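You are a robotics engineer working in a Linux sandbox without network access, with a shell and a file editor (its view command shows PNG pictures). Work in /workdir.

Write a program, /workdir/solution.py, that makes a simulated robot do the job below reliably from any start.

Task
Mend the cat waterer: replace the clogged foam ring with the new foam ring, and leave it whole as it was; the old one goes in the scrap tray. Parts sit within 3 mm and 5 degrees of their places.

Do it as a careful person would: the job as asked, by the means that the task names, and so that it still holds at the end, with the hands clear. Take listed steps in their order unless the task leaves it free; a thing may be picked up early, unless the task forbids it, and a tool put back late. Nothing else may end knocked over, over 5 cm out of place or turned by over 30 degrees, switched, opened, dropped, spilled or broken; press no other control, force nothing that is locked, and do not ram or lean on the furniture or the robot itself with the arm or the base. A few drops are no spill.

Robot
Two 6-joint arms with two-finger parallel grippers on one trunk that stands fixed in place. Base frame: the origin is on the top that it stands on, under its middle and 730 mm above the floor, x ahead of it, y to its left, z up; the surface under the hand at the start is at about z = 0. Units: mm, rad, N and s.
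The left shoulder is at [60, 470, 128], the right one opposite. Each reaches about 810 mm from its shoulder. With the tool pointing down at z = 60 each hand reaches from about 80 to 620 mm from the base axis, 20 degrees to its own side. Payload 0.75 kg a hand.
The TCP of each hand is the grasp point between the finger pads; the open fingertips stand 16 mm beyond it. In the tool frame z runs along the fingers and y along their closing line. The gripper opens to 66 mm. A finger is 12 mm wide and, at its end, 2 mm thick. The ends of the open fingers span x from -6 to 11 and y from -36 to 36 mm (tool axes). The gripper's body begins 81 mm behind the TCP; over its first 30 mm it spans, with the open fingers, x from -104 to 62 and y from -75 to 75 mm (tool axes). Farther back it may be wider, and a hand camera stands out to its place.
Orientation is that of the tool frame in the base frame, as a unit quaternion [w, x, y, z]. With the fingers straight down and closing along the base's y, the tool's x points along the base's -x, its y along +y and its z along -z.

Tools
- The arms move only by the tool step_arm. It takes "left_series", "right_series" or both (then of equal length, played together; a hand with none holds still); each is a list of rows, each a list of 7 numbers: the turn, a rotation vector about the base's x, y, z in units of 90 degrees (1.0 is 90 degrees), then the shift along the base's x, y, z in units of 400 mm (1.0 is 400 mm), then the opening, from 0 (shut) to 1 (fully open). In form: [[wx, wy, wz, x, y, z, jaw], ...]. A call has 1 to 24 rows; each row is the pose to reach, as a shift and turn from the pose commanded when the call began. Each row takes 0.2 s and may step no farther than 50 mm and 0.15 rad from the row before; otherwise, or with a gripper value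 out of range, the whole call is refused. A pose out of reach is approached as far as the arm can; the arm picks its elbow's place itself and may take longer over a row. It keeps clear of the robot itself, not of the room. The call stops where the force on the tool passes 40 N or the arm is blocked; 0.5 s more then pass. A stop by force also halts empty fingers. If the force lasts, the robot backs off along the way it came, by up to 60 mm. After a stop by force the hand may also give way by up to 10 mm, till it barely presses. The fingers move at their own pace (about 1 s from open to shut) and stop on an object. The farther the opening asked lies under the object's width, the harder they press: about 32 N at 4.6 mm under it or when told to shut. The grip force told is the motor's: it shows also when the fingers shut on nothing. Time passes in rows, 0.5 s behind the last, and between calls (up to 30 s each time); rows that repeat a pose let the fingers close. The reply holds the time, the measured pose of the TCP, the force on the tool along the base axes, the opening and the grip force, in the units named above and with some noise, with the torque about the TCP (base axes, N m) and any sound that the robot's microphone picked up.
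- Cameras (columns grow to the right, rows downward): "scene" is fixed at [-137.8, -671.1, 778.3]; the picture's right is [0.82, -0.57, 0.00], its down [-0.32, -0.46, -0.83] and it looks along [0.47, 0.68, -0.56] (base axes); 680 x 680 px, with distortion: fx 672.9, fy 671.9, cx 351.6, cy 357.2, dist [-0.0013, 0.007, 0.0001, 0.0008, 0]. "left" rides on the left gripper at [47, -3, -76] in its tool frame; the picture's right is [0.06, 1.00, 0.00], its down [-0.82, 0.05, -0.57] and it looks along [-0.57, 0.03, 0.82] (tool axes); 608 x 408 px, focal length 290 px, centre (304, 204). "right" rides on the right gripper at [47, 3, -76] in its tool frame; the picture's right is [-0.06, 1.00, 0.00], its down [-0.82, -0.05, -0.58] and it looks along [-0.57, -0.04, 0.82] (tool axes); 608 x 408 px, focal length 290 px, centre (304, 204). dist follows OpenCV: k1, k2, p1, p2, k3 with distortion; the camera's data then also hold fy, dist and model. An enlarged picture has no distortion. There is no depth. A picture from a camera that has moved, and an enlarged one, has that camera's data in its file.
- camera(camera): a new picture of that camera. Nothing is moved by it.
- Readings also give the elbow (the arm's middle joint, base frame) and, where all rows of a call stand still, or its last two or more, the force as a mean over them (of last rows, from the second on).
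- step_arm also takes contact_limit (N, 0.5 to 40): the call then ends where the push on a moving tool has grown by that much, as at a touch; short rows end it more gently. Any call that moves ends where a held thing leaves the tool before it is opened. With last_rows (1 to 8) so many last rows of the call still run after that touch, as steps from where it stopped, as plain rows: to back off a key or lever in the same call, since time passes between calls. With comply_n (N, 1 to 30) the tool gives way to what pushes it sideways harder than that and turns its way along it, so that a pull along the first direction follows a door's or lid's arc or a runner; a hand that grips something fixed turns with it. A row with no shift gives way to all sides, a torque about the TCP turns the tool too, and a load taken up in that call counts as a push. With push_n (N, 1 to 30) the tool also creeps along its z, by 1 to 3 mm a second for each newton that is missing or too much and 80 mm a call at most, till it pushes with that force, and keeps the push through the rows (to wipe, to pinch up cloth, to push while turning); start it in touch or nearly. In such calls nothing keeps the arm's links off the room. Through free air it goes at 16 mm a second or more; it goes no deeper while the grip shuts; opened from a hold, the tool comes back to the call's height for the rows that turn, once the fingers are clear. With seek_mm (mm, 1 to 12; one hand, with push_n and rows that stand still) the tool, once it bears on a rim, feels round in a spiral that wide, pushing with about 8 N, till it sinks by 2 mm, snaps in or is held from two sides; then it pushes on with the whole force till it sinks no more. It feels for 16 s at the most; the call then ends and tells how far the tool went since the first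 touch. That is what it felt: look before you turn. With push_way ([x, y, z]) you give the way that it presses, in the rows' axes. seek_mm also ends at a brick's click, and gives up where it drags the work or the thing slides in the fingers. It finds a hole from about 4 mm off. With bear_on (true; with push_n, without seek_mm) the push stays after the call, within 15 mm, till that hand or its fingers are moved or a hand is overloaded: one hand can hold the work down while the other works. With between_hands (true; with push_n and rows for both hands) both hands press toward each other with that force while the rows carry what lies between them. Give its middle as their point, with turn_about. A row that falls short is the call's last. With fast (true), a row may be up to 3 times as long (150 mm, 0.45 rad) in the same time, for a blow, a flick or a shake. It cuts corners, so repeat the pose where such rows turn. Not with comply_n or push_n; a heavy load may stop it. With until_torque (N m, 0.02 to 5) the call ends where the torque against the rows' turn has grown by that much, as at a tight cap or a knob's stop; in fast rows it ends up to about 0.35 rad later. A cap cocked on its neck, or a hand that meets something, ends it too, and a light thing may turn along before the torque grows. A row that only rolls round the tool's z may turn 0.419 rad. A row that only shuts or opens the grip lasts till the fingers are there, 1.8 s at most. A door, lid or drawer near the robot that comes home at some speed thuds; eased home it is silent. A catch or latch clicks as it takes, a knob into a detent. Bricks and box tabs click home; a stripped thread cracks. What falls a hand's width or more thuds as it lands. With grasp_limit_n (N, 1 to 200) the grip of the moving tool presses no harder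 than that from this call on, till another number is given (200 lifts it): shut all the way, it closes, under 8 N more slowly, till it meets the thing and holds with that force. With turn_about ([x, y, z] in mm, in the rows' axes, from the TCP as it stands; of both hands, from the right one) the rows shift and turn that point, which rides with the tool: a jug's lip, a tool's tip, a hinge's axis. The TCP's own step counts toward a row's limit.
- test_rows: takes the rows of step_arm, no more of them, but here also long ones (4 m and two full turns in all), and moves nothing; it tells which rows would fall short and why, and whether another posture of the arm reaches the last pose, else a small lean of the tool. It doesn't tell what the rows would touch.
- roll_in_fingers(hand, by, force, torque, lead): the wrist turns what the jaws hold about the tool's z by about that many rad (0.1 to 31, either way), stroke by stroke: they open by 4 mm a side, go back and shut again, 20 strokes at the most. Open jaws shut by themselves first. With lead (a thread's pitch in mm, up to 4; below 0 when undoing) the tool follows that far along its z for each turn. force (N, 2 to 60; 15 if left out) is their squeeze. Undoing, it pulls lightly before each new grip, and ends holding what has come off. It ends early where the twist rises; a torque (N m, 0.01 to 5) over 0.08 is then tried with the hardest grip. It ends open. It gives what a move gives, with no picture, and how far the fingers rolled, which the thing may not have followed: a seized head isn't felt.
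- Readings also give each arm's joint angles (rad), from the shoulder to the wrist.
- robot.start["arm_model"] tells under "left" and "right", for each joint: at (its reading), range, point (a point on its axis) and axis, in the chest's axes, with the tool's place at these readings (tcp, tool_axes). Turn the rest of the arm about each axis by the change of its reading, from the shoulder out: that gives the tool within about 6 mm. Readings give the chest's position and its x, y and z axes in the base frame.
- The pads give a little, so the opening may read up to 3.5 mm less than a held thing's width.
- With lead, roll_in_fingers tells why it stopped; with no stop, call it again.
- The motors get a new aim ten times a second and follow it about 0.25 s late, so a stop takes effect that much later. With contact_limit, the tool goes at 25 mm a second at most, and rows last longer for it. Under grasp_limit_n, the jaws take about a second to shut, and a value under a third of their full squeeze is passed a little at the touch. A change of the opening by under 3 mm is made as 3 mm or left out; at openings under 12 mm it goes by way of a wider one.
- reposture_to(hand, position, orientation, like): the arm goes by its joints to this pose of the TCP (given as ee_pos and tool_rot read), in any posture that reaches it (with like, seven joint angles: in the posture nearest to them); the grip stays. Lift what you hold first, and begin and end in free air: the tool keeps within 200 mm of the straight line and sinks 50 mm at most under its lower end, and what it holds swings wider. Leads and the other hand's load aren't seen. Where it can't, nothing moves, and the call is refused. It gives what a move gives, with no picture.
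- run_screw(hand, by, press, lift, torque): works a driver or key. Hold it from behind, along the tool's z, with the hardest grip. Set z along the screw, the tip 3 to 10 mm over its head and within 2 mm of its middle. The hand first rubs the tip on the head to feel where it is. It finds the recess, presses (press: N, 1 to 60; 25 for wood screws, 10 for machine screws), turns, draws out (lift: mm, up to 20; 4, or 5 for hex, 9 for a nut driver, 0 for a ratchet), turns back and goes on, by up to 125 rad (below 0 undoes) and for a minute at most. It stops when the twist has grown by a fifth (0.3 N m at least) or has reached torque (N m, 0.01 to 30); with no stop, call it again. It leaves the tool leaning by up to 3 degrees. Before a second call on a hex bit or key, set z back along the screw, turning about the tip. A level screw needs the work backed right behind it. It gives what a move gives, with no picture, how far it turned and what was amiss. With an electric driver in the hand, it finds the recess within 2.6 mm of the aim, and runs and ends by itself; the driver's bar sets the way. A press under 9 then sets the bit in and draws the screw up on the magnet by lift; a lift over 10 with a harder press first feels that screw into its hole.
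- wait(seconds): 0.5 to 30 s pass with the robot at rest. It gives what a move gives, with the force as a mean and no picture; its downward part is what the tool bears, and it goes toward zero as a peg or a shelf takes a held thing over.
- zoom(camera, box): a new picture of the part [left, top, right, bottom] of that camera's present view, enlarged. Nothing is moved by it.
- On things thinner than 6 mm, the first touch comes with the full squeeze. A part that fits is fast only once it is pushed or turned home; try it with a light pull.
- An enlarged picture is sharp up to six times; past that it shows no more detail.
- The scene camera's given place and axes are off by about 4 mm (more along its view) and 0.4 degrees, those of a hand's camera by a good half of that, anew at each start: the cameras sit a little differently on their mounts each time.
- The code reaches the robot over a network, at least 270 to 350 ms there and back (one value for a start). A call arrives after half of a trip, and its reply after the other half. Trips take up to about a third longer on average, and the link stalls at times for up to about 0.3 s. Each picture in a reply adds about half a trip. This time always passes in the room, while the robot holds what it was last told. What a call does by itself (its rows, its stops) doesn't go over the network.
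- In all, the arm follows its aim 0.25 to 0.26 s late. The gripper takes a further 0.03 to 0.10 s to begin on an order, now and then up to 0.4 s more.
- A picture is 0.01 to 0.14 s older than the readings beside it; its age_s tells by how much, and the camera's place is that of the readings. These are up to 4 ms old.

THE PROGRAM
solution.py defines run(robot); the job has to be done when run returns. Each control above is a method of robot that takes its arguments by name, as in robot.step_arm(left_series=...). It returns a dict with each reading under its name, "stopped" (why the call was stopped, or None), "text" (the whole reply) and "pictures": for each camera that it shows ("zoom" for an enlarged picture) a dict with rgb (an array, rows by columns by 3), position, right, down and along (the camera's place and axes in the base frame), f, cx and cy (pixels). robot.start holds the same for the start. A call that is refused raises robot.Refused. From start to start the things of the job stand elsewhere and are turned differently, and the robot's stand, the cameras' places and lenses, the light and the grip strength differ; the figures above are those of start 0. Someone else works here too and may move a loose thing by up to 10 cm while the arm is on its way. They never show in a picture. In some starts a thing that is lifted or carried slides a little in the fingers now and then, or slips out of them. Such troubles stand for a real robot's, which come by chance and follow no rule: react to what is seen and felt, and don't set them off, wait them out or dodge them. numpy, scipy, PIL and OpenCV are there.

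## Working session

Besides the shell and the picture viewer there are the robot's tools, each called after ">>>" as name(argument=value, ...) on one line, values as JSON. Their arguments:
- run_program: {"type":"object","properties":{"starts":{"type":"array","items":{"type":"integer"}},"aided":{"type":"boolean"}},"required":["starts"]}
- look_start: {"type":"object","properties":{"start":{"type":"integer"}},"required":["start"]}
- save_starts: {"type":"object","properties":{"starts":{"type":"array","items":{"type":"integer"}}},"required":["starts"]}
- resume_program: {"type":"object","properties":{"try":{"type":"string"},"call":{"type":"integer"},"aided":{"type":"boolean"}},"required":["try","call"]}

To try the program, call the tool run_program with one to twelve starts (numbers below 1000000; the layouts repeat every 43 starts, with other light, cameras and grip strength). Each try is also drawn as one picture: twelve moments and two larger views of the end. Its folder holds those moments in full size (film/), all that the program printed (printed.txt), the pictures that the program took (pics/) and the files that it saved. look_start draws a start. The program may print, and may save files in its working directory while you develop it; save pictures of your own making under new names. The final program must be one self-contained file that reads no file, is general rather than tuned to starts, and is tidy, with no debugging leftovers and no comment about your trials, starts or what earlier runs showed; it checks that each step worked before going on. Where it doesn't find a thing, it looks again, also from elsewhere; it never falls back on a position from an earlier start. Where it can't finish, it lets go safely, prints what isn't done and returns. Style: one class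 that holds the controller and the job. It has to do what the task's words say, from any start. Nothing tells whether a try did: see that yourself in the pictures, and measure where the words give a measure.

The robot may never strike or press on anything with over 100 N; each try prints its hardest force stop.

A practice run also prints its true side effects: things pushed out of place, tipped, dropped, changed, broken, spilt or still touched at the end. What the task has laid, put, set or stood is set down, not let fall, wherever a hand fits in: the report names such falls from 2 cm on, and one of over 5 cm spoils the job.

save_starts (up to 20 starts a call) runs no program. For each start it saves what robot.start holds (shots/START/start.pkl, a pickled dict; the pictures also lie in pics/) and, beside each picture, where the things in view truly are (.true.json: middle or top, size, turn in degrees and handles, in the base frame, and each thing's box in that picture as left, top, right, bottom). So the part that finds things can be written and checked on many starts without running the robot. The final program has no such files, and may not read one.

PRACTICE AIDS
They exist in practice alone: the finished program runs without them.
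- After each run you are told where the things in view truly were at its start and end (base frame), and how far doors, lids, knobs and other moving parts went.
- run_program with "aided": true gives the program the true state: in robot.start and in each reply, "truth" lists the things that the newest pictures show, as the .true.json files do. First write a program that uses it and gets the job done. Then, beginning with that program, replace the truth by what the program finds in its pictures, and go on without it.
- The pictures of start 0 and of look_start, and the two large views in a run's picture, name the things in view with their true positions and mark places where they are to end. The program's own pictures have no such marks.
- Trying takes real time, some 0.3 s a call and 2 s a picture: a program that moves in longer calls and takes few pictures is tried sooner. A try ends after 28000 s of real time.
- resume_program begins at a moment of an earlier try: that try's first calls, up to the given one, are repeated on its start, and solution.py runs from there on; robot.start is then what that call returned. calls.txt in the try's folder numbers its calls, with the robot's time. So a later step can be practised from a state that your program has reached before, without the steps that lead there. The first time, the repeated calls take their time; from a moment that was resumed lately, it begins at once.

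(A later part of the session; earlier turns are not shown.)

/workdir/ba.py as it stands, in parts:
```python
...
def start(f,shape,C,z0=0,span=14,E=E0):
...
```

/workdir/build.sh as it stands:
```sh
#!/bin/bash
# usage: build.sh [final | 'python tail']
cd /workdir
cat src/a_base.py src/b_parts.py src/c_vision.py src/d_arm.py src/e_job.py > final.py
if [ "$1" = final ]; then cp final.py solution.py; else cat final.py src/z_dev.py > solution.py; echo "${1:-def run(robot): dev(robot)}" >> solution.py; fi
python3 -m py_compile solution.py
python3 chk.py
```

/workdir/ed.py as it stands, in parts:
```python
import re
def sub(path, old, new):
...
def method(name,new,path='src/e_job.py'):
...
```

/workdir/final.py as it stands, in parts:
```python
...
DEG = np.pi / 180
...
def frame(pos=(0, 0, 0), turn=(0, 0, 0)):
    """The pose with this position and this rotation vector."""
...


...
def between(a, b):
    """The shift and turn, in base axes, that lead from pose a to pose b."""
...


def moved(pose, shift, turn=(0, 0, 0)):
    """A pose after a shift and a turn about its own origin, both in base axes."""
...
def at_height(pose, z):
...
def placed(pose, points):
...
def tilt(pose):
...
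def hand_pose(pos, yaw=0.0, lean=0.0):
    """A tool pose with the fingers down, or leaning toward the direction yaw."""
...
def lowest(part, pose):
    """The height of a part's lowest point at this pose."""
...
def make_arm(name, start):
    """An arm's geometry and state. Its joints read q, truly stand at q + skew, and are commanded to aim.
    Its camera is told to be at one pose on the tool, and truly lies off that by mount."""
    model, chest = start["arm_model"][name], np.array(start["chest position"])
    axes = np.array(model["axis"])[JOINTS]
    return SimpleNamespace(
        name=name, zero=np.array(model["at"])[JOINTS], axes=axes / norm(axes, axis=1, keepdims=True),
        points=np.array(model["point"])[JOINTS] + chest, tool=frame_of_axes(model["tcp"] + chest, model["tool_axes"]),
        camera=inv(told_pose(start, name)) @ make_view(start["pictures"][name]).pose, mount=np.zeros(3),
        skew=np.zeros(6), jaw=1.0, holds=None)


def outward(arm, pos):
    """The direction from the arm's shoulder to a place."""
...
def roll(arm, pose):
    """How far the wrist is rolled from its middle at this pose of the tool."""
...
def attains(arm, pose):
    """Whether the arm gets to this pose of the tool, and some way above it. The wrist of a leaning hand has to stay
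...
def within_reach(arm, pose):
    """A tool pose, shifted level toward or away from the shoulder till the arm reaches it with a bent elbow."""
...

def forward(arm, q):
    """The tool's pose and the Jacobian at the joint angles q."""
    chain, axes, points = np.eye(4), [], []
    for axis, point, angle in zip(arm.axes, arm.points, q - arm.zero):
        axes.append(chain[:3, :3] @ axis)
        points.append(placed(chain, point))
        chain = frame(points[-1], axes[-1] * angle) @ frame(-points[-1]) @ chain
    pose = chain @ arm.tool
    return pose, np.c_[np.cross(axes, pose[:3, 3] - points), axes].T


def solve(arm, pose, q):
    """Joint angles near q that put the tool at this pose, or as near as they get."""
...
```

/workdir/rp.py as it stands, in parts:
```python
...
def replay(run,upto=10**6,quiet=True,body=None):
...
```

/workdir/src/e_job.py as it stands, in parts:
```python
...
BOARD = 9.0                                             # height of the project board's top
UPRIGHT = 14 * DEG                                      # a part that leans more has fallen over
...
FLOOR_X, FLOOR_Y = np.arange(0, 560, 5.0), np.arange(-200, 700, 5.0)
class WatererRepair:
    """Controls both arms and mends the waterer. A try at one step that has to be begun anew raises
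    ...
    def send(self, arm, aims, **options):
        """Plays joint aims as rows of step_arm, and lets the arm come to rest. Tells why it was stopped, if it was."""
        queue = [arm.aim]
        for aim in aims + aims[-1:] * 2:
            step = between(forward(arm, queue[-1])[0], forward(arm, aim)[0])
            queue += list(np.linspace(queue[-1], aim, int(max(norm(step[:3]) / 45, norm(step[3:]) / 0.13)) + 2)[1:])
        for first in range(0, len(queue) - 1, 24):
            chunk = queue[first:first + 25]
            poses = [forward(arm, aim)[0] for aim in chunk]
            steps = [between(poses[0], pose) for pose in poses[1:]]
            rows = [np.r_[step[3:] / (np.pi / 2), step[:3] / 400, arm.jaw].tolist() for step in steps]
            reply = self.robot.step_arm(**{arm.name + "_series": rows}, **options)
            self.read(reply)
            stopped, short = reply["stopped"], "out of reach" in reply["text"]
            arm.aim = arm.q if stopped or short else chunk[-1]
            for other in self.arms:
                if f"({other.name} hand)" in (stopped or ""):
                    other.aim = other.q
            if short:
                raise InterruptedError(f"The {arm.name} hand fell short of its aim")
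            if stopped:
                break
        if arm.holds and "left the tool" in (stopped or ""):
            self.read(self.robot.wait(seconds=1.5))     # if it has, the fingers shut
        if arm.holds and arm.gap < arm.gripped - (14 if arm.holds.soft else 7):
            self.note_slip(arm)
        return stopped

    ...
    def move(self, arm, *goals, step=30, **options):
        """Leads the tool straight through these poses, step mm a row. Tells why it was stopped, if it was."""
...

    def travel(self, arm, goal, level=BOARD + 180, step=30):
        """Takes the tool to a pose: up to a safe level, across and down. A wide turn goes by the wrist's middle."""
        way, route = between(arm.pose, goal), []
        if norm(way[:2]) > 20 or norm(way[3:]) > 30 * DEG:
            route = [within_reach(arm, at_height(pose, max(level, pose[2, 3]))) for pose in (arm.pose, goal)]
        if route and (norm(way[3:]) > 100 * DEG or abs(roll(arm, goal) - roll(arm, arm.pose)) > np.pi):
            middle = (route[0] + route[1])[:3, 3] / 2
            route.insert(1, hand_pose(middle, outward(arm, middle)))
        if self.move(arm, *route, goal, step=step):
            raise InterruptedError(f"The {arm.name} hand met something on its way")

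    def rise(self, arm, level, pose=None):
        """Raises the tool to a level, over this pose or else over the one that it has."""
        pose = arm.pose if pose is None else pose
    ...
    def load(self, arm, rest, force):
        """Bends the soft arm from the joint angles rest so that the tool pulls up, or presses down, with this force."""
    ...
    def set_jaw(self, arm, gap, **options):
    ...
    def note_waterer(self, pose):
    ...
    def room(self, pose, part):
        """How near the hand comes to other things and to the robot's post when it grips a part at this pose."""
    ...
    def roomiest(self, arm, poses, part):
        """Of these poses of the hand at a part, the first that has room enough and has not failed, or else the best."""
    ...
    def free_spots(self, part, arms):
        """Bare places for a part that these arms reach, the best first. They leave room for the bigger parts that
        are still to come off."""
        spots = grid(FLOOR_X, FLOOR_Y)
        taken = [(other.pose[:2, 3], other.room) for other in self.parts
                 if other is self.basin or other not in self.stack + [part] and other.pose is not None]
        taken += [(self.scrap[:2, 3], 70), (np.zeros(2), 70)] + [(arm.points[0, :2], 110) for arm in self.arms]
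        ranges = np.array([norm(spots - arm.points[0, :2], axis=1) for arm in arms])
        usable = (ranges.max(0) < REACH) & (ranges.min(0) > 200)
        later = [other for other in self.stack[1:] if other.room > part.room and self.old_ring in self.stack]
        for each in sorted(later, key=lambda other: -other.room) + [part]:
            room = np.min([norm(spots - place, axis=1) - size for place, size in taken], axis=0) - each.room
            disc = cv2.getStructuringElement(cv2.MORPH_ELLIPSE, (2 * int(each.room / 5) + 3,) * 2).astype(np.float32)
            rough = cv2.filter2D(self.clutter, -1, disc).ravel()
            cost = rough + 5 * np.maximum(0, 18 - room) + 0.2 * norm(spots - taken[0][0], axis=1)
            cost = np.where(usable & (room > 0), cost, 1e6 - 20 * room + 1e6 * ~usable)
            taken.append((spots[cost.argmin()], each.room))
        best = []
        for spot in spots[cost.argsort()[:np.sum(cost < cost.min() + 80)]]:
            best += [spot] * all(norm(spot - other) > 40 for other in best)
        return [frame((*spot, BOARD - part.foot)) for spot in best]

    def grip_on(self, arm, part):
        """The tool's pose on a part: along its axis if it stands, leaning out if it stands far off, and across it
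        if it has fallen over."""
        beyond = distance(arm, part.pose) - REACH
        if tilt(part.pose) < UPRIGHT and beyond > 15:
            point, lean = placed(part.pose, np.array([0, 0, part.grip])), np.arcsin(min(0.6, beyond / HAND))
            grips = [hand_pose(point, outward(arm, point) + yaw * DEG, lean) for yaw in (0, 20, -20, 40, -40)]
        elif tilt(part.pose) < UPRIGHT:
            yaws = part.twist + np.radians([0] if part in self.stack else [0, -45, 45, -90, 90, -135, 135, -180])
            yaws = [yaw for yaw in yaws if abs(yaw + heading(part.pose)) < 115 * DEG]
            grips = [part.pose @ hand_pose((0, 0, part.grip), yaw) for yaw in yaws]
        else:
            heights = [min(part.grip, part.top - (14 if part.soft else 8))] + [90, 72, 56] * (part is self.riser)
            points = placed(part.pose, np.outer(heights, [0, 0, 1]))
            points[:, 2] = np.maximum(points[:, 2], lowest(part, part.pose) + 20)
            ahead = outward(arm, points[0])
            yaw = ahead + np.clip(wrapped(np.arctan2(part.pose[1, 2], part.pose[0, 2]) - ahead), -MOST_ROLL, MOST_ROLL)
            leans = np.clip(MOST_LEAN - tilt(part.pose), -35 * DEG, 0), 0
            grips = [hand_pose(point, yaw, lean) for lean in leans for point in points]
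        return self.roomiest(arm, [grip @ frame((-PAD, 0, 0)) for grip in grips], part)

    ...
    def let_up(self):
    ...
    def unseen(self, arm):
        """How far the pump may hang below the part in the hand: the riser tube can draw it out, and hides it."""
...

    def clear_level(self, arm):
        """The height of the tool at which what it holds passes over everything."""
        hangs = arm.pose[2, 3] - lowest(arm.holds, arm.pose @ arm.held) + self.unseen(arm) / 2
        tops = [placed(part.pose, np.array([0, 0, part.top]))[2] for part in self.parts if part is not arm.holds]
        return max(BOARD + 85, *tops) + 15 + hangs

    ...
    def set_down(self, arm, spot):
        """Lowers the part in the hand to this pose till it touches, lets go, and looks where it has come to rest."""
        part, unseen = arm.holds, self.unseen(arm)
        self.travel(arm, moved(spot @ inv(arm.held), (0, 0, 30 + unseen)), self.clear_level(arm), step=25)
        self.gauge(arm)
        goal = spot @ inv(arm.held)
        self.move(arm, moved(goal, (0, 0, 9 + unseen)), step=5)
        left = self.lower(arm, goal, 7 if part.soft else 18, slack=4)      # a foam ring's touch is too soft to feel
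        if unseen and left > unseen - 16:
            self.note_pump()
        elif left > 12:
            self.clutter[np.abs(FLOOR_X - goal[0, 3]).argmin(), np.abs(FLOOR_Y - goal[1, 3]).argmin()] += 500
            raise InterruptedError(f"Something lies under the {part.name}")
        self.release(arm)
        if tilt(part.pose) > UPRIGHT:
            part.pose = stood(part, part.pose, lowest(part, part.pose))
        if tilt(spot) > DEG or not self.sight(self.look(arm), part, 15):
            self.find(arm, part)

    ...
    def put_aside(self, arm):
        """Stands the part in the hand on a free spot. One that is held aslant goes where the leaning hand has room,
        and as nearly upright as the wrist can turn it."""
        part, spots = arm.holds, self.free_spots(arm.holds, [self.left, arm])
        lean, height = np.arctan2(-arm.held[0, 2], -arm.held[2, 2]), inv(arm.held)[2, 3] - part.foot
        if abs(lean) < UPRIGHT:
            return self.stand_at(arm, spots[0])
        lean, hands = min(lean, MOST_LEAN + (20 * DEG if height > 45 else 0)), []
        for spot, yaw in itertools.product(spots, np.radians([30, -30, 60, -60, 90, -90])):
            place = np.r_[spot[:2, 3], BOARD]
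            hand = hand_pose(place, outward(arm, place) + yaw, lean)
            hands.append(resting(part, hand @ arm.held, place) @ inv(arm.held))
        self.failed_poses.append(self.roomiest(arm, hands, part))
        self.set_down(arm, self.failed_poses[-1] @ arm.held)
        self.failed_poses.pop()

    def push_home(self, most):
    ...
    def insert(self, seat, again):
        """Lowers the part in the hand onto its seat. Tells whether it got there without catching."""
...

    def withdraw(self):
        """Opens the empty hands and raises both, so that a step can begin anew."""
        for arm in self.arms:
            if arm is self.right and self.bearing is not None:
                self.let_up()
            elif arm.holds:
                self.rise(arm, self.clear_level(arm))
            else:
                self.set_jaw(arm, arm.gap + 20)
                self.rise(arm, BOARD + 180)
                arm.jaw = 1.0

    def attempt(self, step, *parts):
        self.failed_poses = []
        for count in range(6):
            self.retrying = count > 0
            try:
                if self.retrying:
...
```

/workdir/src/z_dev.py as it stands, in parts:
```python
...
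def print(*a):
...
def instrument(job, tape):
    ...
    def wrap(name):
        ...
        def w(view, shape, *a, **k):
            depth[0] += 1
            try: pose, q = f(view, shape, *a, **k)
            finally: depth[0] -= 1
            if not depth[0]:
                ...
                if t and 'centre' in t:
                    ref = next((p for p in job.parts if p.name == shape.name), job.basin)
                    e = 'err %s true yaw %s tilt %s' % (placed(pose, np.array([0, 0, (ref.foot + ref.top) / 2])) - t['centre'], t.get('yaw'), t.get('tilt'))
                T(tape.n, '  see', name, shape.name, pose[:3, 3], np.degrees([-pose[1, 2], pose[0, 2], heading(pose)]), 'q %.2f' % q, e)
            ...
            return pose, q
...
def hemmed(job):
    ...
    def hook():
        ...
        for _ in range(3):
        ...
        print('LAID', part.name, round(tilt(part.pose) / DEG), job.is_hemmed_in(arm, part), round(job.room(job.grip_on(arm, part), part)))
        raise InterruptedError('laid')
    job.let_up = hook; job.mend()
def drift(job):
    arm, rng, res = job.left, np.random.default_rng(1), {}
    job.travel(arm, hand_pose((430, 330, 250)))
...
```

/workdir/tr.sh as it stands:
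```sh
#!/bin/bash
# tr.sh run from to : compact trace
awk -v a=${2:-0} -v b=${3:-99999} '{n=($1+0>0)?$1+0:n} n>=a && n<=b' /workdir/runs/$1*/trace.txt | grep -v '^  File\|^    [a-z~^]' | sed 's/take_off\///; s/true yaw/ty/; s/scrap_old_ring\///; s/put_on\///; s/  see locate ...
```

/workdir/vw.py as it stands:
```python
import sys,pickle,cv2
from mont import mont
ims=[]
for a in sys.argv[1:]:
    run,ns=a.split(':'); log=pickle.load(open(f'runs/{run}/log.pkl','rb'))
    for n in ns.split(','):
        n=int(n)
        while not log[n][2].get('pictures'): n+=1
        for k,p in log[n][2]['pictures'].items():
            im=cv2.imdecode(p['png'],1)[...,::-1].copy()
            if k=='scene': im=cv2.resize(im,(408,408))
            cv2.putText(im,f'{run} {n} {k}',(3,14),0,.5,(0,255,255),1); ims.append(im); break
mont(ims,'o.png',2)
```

```bash
cd /workdir && for s in 1 2 3; do n=$(grep -n "fell short" runs/080_start$s/trace.txt | head -1 | cut -d: -f1); b=12; [ $s = 2 ] && b=2;  [ $s = 3 ] && b=45; sed -n "$((n-b)),$((n+5))p" runs/080_start$s/trace.txt | grep -v "q 0\.[0-3]\| R with" | sed 's/take_off\///; s/true yaw/ty/; s/scrap_old_ring\///; s/  see locate/ see/; s/\/move / /; s/  */ /g; s/left hand out of reach, approached as far as the arm can//' | cut -c1-230; echo; done; python3 - <<'E'
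import pickle,numpy as np
for s in (1,2,3):
    log=pickle.load(open(f'runs/080_start{s}/log.pkl','rb'))
    ks=[k for k,l in enumerate(log) if 'out of reach' in l[2].get('text','')]
    for k in range(ks[0]-3,ks[0]+2):
        print(s,k,log[k][2].get('left_joint angles'))
E
```

```text
254 L take/grasp/rise [325. 45.5 133.9] F [0.44, 0.07, -1.91] gap 49.5 0.9 
!! The clogged foam ring had fallen over.
257 L take/put_aside/set_down/travel [401.7 671.5 67.4] F [0.67, -0.66, 1.34] gap 49.5 1.3 
259 L take/put_aside/set_down [403.8 668.8 48.2] F [-12.43, -20.58, 26.56] gap 49.5 1.0 
260 L take/put_aside/set_down/lower [403.7 669.1 48. ] F [-1.5, -2.7, 5.5] gap 49.5 1.2 row 3 (left hand): the force on the tool passed its limit at stops so far: 1, the hardest at 49 N
!! Something lies under the clogged foam ring.
261 L withdraw/rise [402.6 669.8 129.7] F [0.37, 0.14, -1.85] gap 49.5 1.0 stops so far: 1, the hardest at 49 N
264 L put_aside/set_down/travel [398.3 648. 133. ] F [2.1, 1.4, -1.6] gap 49.5 1.0 : row 8 (row 8: joint 4 at its end (1 is at the shoulder); short by 4.0 mm and 0.035 rad) stops so far: 1, the hardest at 49 N
!! The left hand fell short of its aim.
265 L withdraw/rise [397.7 648.7 132.9] F [5.12, -3.62, -0.19] gap 49.5 1.1 stops so far: 1, the hardest at 49 N
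268 L put_aside/set_down/travel [398.4 647.3 133.7] F [4.0, 0.4, -1.0] gap 49.5 1.5 : row 1 (row 1: joint 4 at its end (1 is at the shoulder); short by 5.0 mm and 0.07 rad) stops so far: 1, the hardest at 49 N
!! The left hand fell short of its aim.

204 see riser tube [415.3 14.9 54.9] [ 13.2 -52.3 7.5] q 0.60 err [-14.2 -7.6 2.7] ty -75.0 tilt 102
205 L take/grasp/draw_clear/travel [332. -0. 184.7] F [1.1, -1.0, 0.9] gap 66.1 0.0 : row 17 (row 17: the arm is stretched; short by 5.0 mm and 0.087 rad)
!! The left hand fell short of its aim.
206 L withdraw/set_jaw [332. -0. 184.7] F [0.69, -1.3, 1.05] gap 66.1 0.1 
207 L withdraw/rise [323.7 14.8 177. ] F [2.75, -4.49, 0.88] gap 66.1 0.0 
210 L take/make_way_for/travel [271.3 276.2 327.6] F [2.14, -2.26, 2.06] gap 66.1 0.1 

219 L take/grasp/close_on/travel [143.9 54.6 50.9] F [0.29, -0.77, 0.8] gap 65.5 0.1 
220 see riser tube [190.5 89.3 30.8] [ 37.5 -41.8 -32.1] q 0.74 err [ 2.7 1.6 -0.9] ty -89.0 tilt 103
221 L take/grasp/close_on/settle [147.8 50.4 31.5] F [0.26, -0.48, 1.38] gap 35.9 0.1 
222 L take/grasp/close_on/lower [147.7 50.1 21.2] F [-0.01, -0.43, 1.71] gap 35.9 0.0 
223 L take/grasp/close_on/set_jaw [146.4 49.9 20.9] F [-0.7, -0.52, 2.29] gap 12.5 33.0 
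224 L take/grasp/rise [147.4 46.5 146.7] F [0.3, -0.25, -2.22] gap 12.5 32.9 
!! The riser tube had fallen over.
225 L take/put_aside/set_down/travel [136.6 63.7 106.6] F [-0.16, 0.27, 0.8] gap 12.5 33.1 
227 L take/put_aside/set_down [135.7 59.6 87. ] F [-0.19, 0.37, 1.04] gap 12.5 32.6 
228 L take/put_aside/set_down/lower [134.2 60.4 30.5] F [-0.7, 3.47, 6.41] gap 12.5 33.1 row 20 (left hand): touch; the commanded pose now lies on th
229 L take/put_aside/set_down/release/set_jaw [134.5 60.6 30.1] F [0.3, 0.27, -0.04] gap 36.3 0.0 
230 L take/put_aside/set_down/release/rise [136.5 60.6 116. ] F [-0.15, 0.02, -1.64] gap 36.3 0.1 
232 L take/put_aside/set_down/find/travel [ 88.9 45.2 153. ] F [0.17, -0.03, 1.61] gap 65.9 0.1 
234 L take/put_aside/set_down/find/travel [117.1 112. 240.5] F [0.52, -3.7, 0.95] gap 65.9 0.1 
235 see riser tube [133.7 138.9 -42.6] [-0.2 -2.1 -4.8] q 0.42 err [ 17.7 122.2 21.8] ty -57.0 tilt 102
236 L take/put_aside/set_down/find/travel [196.8 128.8 211.2] F [-0.28, 0.05, 1.16] gap 65.9 0.0 
238 L take/put_aside/set_down/find/travel [ 38.8 100.6 215. ] F [0.35, 3.1, -2.09] gap 65.9 0.1 
240 L take/put_aside/set_down/find/travel [100.9 212.6 259. ] F [0.4, -2.79, 1.02] gap 65.9 0.1 
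241 locate_fallen riser tube [(array([116.8, 18.9, 12.7]), 104), (array([135. , 83.5, 18.2]), 102)] ([113.0, 17.0, 16.0], 102)
242 L take/put_aside/set_down/find/sight_fallen/travel [86.6 -2.9 66.7] F [-0.15, -0.7, 1.11] gap 65.9 0.1 
243 see riser tube [145. 92.6 29.8] [ 52.1 -20.4 3. ] q 0.71 err [ 3.3 2.3 -3.2] ty -57.0 tilt 102
245 L take/find/travel [104.6 33.2 100.6] F [0.42, -0.48, 0.72] gap 65.9 0.2 
246 see riser tube [145.2 91.1 29.7] [ 52.1 -20.2 3.2] q 0.78 err [ 3.8 0.9 -3.9] ty -57.0 tilt 102
247 L take/grasp/close_on/travel [122.4 37.8 59.1] F [0.8, -0.8, 1.2] gap 65.9 0.1 : row 11 (row 11: the arm would meet the robot's body; short by 8.0 mm and 0.0 rad)
!! The left hand fell short of its aim.
248 L withdraw/set_jaw [122.4 37.7 58.8] F [0.25, -0.92, 1.08] gap 65.9 0.0 
249 L withdraw/rise [121.2 37.4 170.7] F [0.3, 5.2, -1.8] gap 65.9 0.0 : row 14 (row 14: joint 5 at its end (1 is at the shoulder); short by 6.0 mm and 0.0 rad)
!! The left hand fell short of its aim.
250 L withdraw/set_jaw [121.2 37.4 170.8] F [0.1, 5.8, -1.42] gap 65.9 0.0 
251 L withdraw/rise [121.1 37.5 170.8] F [0.0, 2.1, -1.2] gap 65.9 0.1 : row 2 (row 2: joint 5 at its end (1 is at the shoulder); short by 11.0 mm and 0.017 rad)

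1 261 [-0.211, -0.07, 0.0, 2.316, -1.504, 0.721, 1.932]
1 262 [-0.211, -0.07, 0.0, 2.316, -1.504, 0.723, 1.932]
1 263 [-0.211, -0.07, 0.0, 2.316, -1.504, 0.723, 1.932]
1 264 [-0.475, -0.234, 0.0, 2.471, -3.037, 0.15, 2.983]
1 265 [-0.475, -0.234, 0.0, 2.471, -3.0, 0.15, 2.936]
2 202 None
2 203 [1.072, 0.686, 0.0, 1.009, 0.005, 1.48, 1.154]
2 204 None
2 205 [1.0, 0.89, 0.0, 0.291, 0.026, 2.018, 0.15]
2 206 [1.0, 0.89, 0.0, 0.291, 0.026, 2.018, 0.15]
3 244 [1.492, 0.319, 0.0, 1.339, -0.019, 1.482, 0.044]
3 245 [1.494, 0.358, 0.0, 1.508, -0.014, 1.274, 0.042]
3 246 None
3 247 [1.569, 0.773, 0.0, 1.061, -0.283, 1.838, -0.354]
3 248 [1.569, 0.773, 0.0, 1.061, -0.283, 1.838, -0.354]
```

View /workdir/runs/080_start1/film.png

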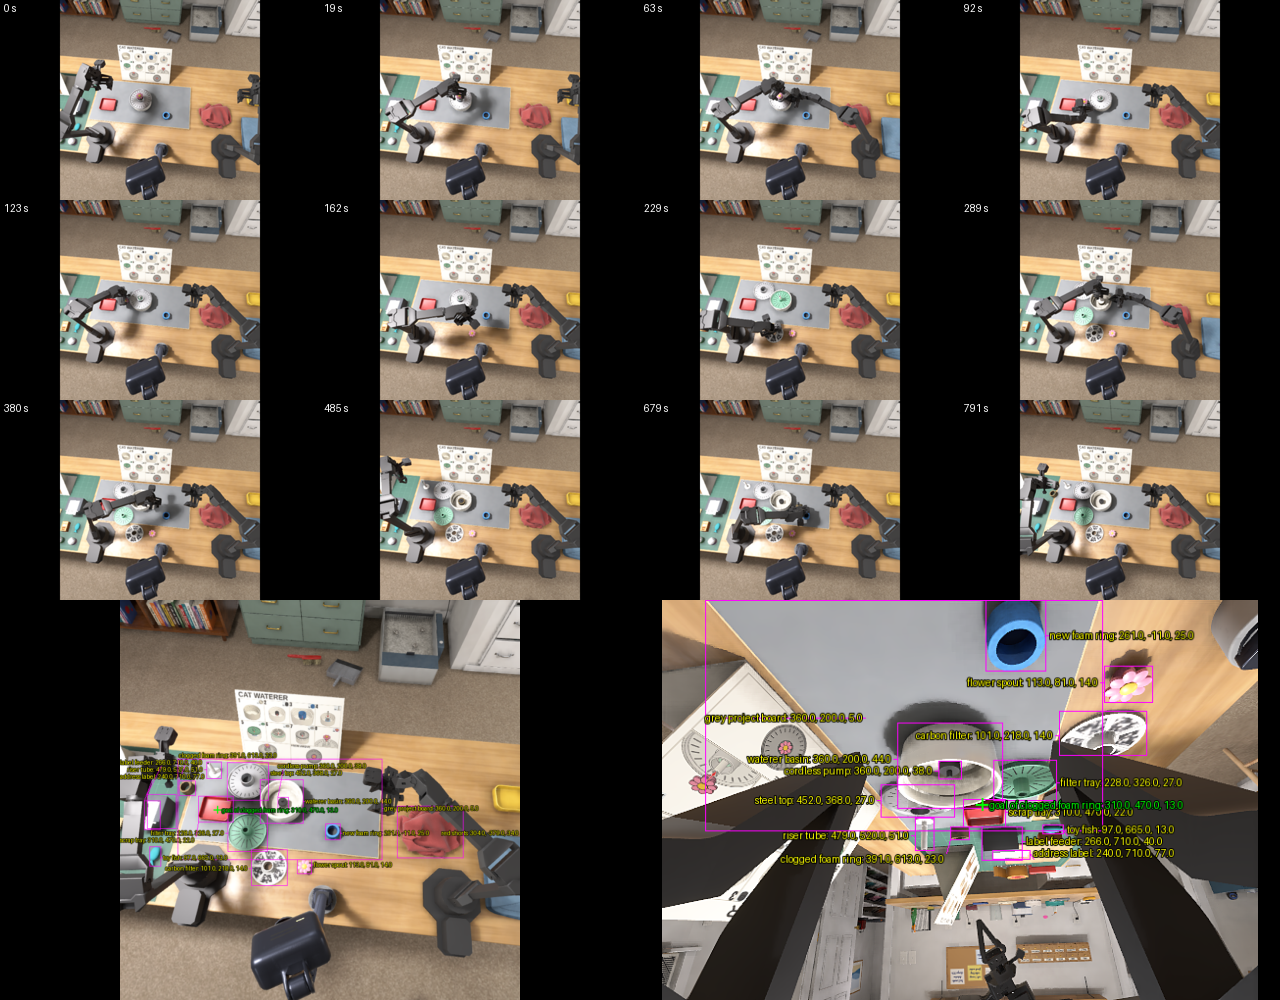

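```bash
cd /workdir && grep -n "def map_clutter" -A24 src/c_vision.py; cat > cl2.py <<'E'
import sys,pickle
from rp import *
ims=[]
for run in sys.argv[1:]:
    g=replay(run,24); job=g['JOB']; c=job.clutter; pickle.dump(c,open(f'/tmp/cl_{run}.pkl','wb'))
    disc=cv2.getStructuringElement(cv2.MORPH_ELLIPSE,(23,23)).astype(np.float32); r=cv2.filter2D(c,-1,disc)
    im=np.dstack([np.clip(c*128,0,255)]*2+[np.clip(r,0,255)]).astype(np.uint8)[::-1,::-1]
    ims.append(cv2.resize(im,None,fx=3,fy=3,interpolation=cv2.INTER_NEAREST))
    print(run,[int(r[int(x/5),int((y+200)/5)]) for x,y in((135,60),(160,60),(100,200),(400,670),(446,470),(480,520),(230,326))])
cv2.imwrite('o.png',np.hstack(ims))
E
OMP_NUM_THREADS=1 timeout 500 python3 cl2.py 080_start1 080_start3
```

```text
266:def map_clutter(views, waterer):
267-    """For each cell of the bench, how far the views show it as other than bare and even: 0 to 1."""
268-    cells, total, count = grid(FLOOR_X, FLOOR_Y, [BOARD / 2]), 0.1, 0.1
269-    for view in views:
270-        pixels, tensor = project(view, cells), slopes(view, 1.6)
271-        behind = hidden([(0, 95, 0, 85), (0, 35, 0, 145)], cells - waterer[:3, 3], (view.pose - waterer)[:3, 3])
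272-        seen = sample(view.free, pixels) * ~behind
273-        total = total + seen * np.clip(np.sqrt(sample(tensor[..., 0] + tensor[..., 2], pixels)) / 0.03 - 0.7, 0, 1)
274-        count = count + seen
275-    return (total / count).reshape(len(FLOOR_X), -1).astype(np.float32)
276-
277-
080_start1 [77, 111, 37, 37, 20, 59, 40]
080_start3 [75, 99, 36, 36, 60, 251, 47]
```

View /workdir/o.png

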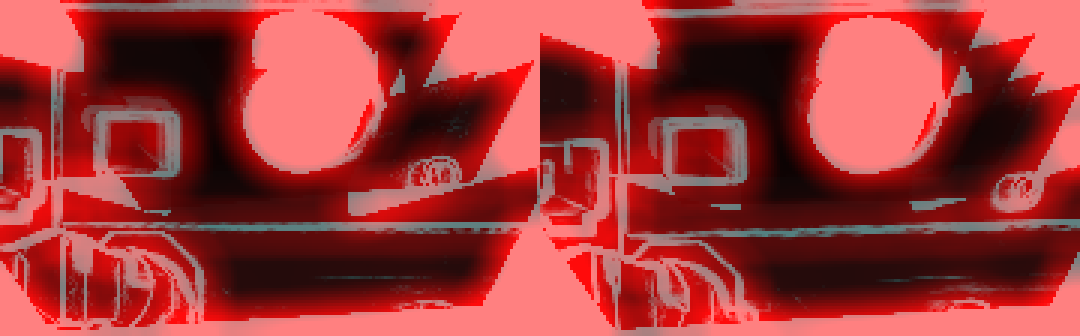

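```bash
cd /workdir && python3 - <<'E'
from ed import *
method('travel','''
    def travel(self, arm, goal, level=BOARD + 180, step=30):
        """Takes the tool to a pose: up to a safe level, across and down. A wide turn goes by the wrist's middle, and
        so does a hand that leans far with its load."""
        way, route = between(arm.pose, goal), []
        if norm(way[:2]) > 20 or norm(way[3:]) > 30 * DEG:
            route = [within_reach(arm, at_height(pose, max(level, pose[2, 3]))) for pose in (arm.pose, goal)]
        leans = arm.holds and min(tilt(arm.pose), tilt(goal)) < 140 * DEG
        if route and (leans or norm(way[3:]) > 100 * DEG or abs(roll(arm, goal) - roll(arm, arm.pose)) > np.pi):
            route.insert(1, at_ease(arm, (route[0] + route[1])[:3, 3] / 2))
        if self.move(arm, *route, goal, step=step):
            raise InterruptedError(f"The {arm.name} hand met something on its way")
''')
sub(D,'''def forward(arm, q):''','''def at_ease(arm, pos):
    """A tool pose near a place, well ahead of the robot's body, with the fingers down and the wrist in its middle."""
    pos = np.r_[max(pos[0], 150), pos[1:]]
    return within_reach(arm, hand_pose(pos, outward(arm, pos)))


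def forward(arm, q):''')
method('clear_level','''
    def clear_level(self, arm, *goals):
        """The height of the tool at which what it holds passes over everything, turned as it is or as at a goal."""
        hangs = max(pose[2, 3] - lowest(arm.holds, pose @ arm.held) for pose in (arm.pose, *goals))
        tops = [placed(part.pose, np.array([0, 0, part.top]))[2] for part in self.parts if part is not arm.holds]
        return max(BOARD + 85, *tops) + 15 + hangs + self.unseen(arm) / 2
''')
sub(E,'''        part, unseen = arm.holds, self.unseen(arm)
        self.travel(arm, moved(spot @ inv(arm.held), (0, 0, 30 + unseen)), self.clear_level(arm), step=25)
''','''        part, unseen, goal = arm.holds, self.unseen(arm), spot @ inv(arm.held)
        self.travel(arm, moved(goal, (0, 0, 30 + unseen)), self.clear_level(arm, goal), step=25)
''')
sub(E,'''            self.clutter[np.abs(FLOOR_X - goal[0, 3]).argmin(), np.abs(FLOOR_Y - goal[1, 3]).argmin()] += 500
''','''            self.clutter[cell(goal)] += 500
''')
sub(C,'''def map_clutter(views, waterer):''','''def cell(pose):
    """The cell of the bench that lies below a pose."""
    return np.abs(FLOOR_X - pose[0, 3]).argmin(), np.abs(FLOOR_Y - pose[1, 3]).argmin()


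def around(clutter, radius):
    """For each cell of the bench, the sum of the clutter within a radius. All beyond the map counts as clutter."""
    disc = cv2.getStructuringElement(cv2.MORPH_ELLIPSE, (2 * int(radius / 5) + 3,) * 2).astype(np.float32)
    return cv2.filter2D(clutter - 1, -1, disc, borderType=cv2.BORDER_CONSTANT) + disc.sum()


def map_clutter(views, waterer):''')
sub(E,'''            disc = cv2.getStructuringElement(cv2.MORPH_ELLIPSE, (2 * int(each.room / 5) + 3,) * 2).astype(np.float32)
            rough = cv2.filter2D(self.clutter, -1, disc).ravel()
''','''            rough = (around(self.clutter, each.room) + 2 * around(self.clutter, 25)).ravel()
''')
sub(E,'''        self.failed_poses.append(self.roomiest(arm, hands, part))
''','''        rough = around(self.clutter, 80)
        hands.sort(key=lambda hand: rough[cell(hand @ frame((0, 0, -130)))])
        self.failed_poses.append(self.roomiest(arm, hands, part))
''')
method('withdraw','''
    def withdraw(self):
        """Opens the empty hands and raises both, so that a step can begin anew."""
        for arm in self.arms:
            if arm is self.right and self.bearing is not None:
                self.let_up()
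                continue
            if not arm.holds:
                self.set_jaw(arm, arm.gap + 20)
            with contextlib.suppress(InterruptedError):
                self.rise(arm, self.clear_level(arm) if arm.holds else BOARD + 180)
            arm.jaw = arm.jaw if arm.holds else 1.0
            if arm.stuck:       # the way back from a joint's end is found by the joints
                goal = solve(arm, at_ease(arm, np.r_[arm.pose[:2, 3], BOARD + 230]), np.r_[arm.q[0], arm.zero[1:5], 0])
                self.send(arm, list(np.linspace(arm.aim, goal, 20)[1:]))
                arm.stuck = False
''')
sub(E,'''            if short:
                raise''','''            if short:
                arm.stuck = True
                raise''')
sub(D,"jaw=1.0, holds=None)","jaw=1.0, holds=None, stuck=False)")
E
./build.sh "def run(robot): dev(robot, body=hemmed)"; cat > fs.py <<'E'
import pickle,numpy as np,final as F,time
from types import SimpleNamespace
np.set_printoptions(precision=0,suppress=True,linewidth=200)
for run,wy,ring in(('080_start1',200,(261,-11)),('080_start3',150,(230,-92))):
    st=pickle.load(open('shots/1/start.pkl','rb')); job=F.WatererRepair(SimpleNamespace(start=st))
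    job.clutter=pickle.load(open(f'/tmp/cl_{run}.pkl','rb')); job.note_waterer(F.frame((360,wy,9))); job.new_ring.pose=F.frame((*ring,3)); job.scrap=F.frame((310,wy+270,30))
    for p in (job.flower,job.lid,job.carbon,job.tray,job.riser):
        job.stack.remove(p); s=job.free_spots(p,[job.left]); p.pose=s[0]; print(p.name,len(s),[tuple(x[:2,3].astype(int).tolist()) for x in s][:12])
    for p in (job.riser,job.old_ring,job.flower):
        if p in job.stack: job.stack.remove(p)
        a=job.left; a.holds=p; a.held=np.linalg.inv(F.hand_pose((0,0,p.grip),0,80*F.DEG))
        def sd(arm,spot):
            h=spot@np.linalg.inv(arm.held); print(' stand',p.name,h[:3,3],'wrist',F.placed(h,np.array([0,0,-200])),F.attains(a,h),round(job.room(h,p)))
        job.set_down=sd; t=time.time(); job.put_aside(a); print(round(time.time()-t,1),'s')
E
python3 fs.py
```

```text
flower spout 8 [(120, 85), (440, 525), (130, 45), (490, 520), (130, -50), (140, 5), (215, 155), (220, 195)]
steel top 2 [(455, 370), (475, 405)]
carbon filter 2 [(100, 220), (80, 255)]
filter tray 1 [(225, 325)]
riser tube 7 [(440, 525), (490, 520), (130, -50), (215, 155), (220, 195), (395, 645), (360, 40)]
 stand riser tube [490. 522.  80.] wrist [512. 330. 132.] True 19
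0.0 s
 stand clogged foam ring [219. 152.  46.] wrist [ 83. 243. 161.] True 15
0.0 s
 stand flower spout [219. 153.  37.] wrist [ 82. 244. 152.] True 12
0.0 s
flower spout 8 [(300, 5), (265, 25), (135, 35), (410, 630), (435, 480), (140, -5), (215, 105), (125, -50)]
steel top 3 [(455, 325), (210, 275), (475, 360)]
carbon filter 6 [(100, 170), (100, 125), (130, 95), (140, 135), (80, 205), (400, 630)]
filter tray 2 [(225, 275), (195, 305)]
riser tube 12 [(135, 35), (410, 630), (435, 480), (140, -5), (215, 105), (125, -50), (370, 640), (410, 515), (220, 145), (380, 600), (445, 650), (475, 470)]
 stand riser tube [475. 472.  80.] wrist [475. 279. 132.] True 19
0.1 s
 stand clogged foam ring [475. 475.  46.] wrist [475. 311. 161.] True 19
0.0 s
 stand flower spout [269.  25.  37.] wrist [106.  40. 152.] True 20
0.0 s
```

```bash
cd /workdir && ./tr.sh 080_start3 186 218 | grep -v "q 0\.[0-2]\|find/travel" | cut -c1-150;  ./tr.sh 080_start3 226 226; python3 vw.py 080_start3:226,231 >/dev/null
```

```text
187 L take/put_aside/set_down/travel [142.5 53.2 103.7] F [0.72, -0.16, 0.96] gap 12.9 32.9 
189 L take/put_aside/set_down [142.2 55.7 81.2] F [0.0, -0.19, 1.19] gap 12.9 33.0 
190 L take/put_aside/set_down/lower [142.6 55.3 31.3] F [1.1, -0.8, 3.3] gap 12.9 33.6 row 18: touch
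191 L take/put_aside/set_down/release/set_jaw [142.6 55.8 30.9] F [0.32, 0.07, 0.46] gap 35.9 0.1 
192 L take/put_aside/set_down/release/rise [142.9 55.8 119.5] F [-0.22, 0.12, -1.98] gap 35.9 0.0 
197 see riser tube [130.4 140.5 -39. ] [0.3 -0.1 129.2] q 0.35 err [16.3 122. 25.5] ty -68.0 tilt 102
197 see riser tube [133.8 138.4 -42.4] [-0.7 -1.8 129.3] q 0.40 err [17.2 121.5 22.1] ty -68.0 tilt 102
199 see riser tube [132.4 37.4 -53.1] [6.5 -4.5 129.5] q 0.32 err [12.1 10.2 10.7] ty -68.0 tilt 102
201 see riser tube [66.5 140.3 -40.5] [1.8 -3.3 129.3] q 0.37 err [-52.1 119.8 23.9] ty -68.0 tilt 102
203 locate_fallen riser tube [(array([118.2, 19.4, 12.7]), 105), (array([123.7, 161.2, 51.2]), 76)] ([114.0, 18.0, 16.0], 102)
204 L take/put_aside/set_down/find/sight_fallen/travel [84.3 1. 66.5] F [-0.01, -0.83, 1.16] gap 65.9 0.0 
205 see riser tube [160. 85.8 29.6] [47. -30.4 0. ] q 0.69 err [3.2 1.7 -3.4] ty -68.0 tilt 102
208 see riser tube [160. 84.9 31. ] [47. -30.1 -8.5] q 0.78 err [3.7 0.9 -3.1] ty -68.0 tilt 102
209 L take/draw_clear/travel [141. 50.5 116.7] F [-0.03, -0.66, 1.09] gap 65.9 0.0 
210 L take/draw_clear/settle [140.2 49.7 96.3] F [-0.27, -0.48, 1.32] gap 65.9 0.0 
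211 L take/draw_clear/lower [140.9 52.7 53.5] F [-0.12, -0.87, 1.45] gap 65.9 0.1 
212 L take/draw_clear/set_jaw [141.5 53.6 52.3] F [-0.04, 0.88, 4.39] gap 3.1 33.2 
213 L take/draw_clear [165.9 61.5 56.2] F [0.5, 0.0, -0.2] gap 3.1 33.1 row 9: touch
214 L take/draw_clear/set_jaw [166.6 62.1 56.3] F [-0.21, 1.26, -0.32] gap 65.5 0.0 
215 L take/draw_clear/rise [166.4 60.1 136.7] F [-0.44, -0.21, -1.92] gap 65.5 0.1 
217 see riser tube [189.6 90.9 33.9] [37.4 -40.3 -7.5] q 0.74 err [3.9 3.3 -4.6] ty -89.0 tilt 103
226 see riser tube [151.8 107.6 59.4] [39.3 -13.5 -3.1] q 0.00 err [3.8 2.3 -9.3] ty 42.0 tilt 42
226 see riser tube [152.6 110. 59.2] [39.3 -13.5 -3.1] q 0.00 err [4.6 4.7 -9.4] ty 42.0 tilt 42
```

View /workdir/o.png

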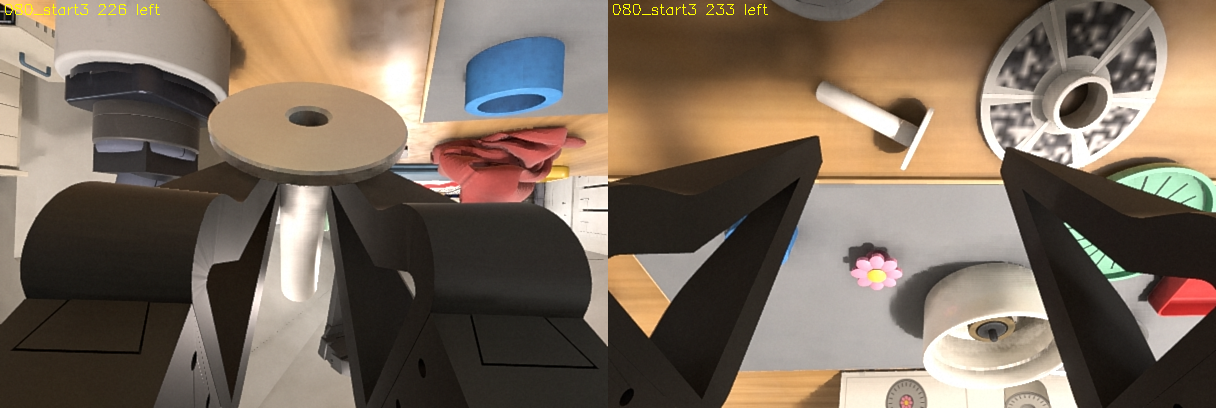

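```bash
cd /workdir && python3 - <<'E'
from ed import *
sub(E,'''rough[cell(hand @ frame((0, 0, -130)))])''','''sum(rough[cell(hand @ frame((0, 0, ahead)))] for ahead in (-130, 80)))''')
sub(E,'''        self.failed_poses.pop()
''','''        if tilt(part.pose) < UPRIGHT:
            self.failed_poses.pop()
''')
sub('src/z_dev.py','''        raise InterruptedError('laid')
''','''        raise InterruptedError('laid')
    def enough(): raise SystemError('enough')
    job.seat_pump = enough
''')
E
./build.sh "def run(robot): dev(robot, body=hemmed)"; python3 fs.py | grep stand
```

```text
 stand riser tube [440. 523.  80.] wrist [413. 714. 132.] True 38
 stand clogged foam ring [219. 152.  46.] wrist [ 83. 243. 161.] True 15
 stand flower spout [129.  41.  37.] wrist [186. 194. 152.] True 17
 stand riser tube [436. 478.  80.] wrist [335. 643. 132.] True 22
 stand clogged foam ring [411. 510.  46.] wrist [390. 672. 161.] True 22
 stand flower spout [435. 476.  37.] wrist [431. 640. 152.] True 21
```

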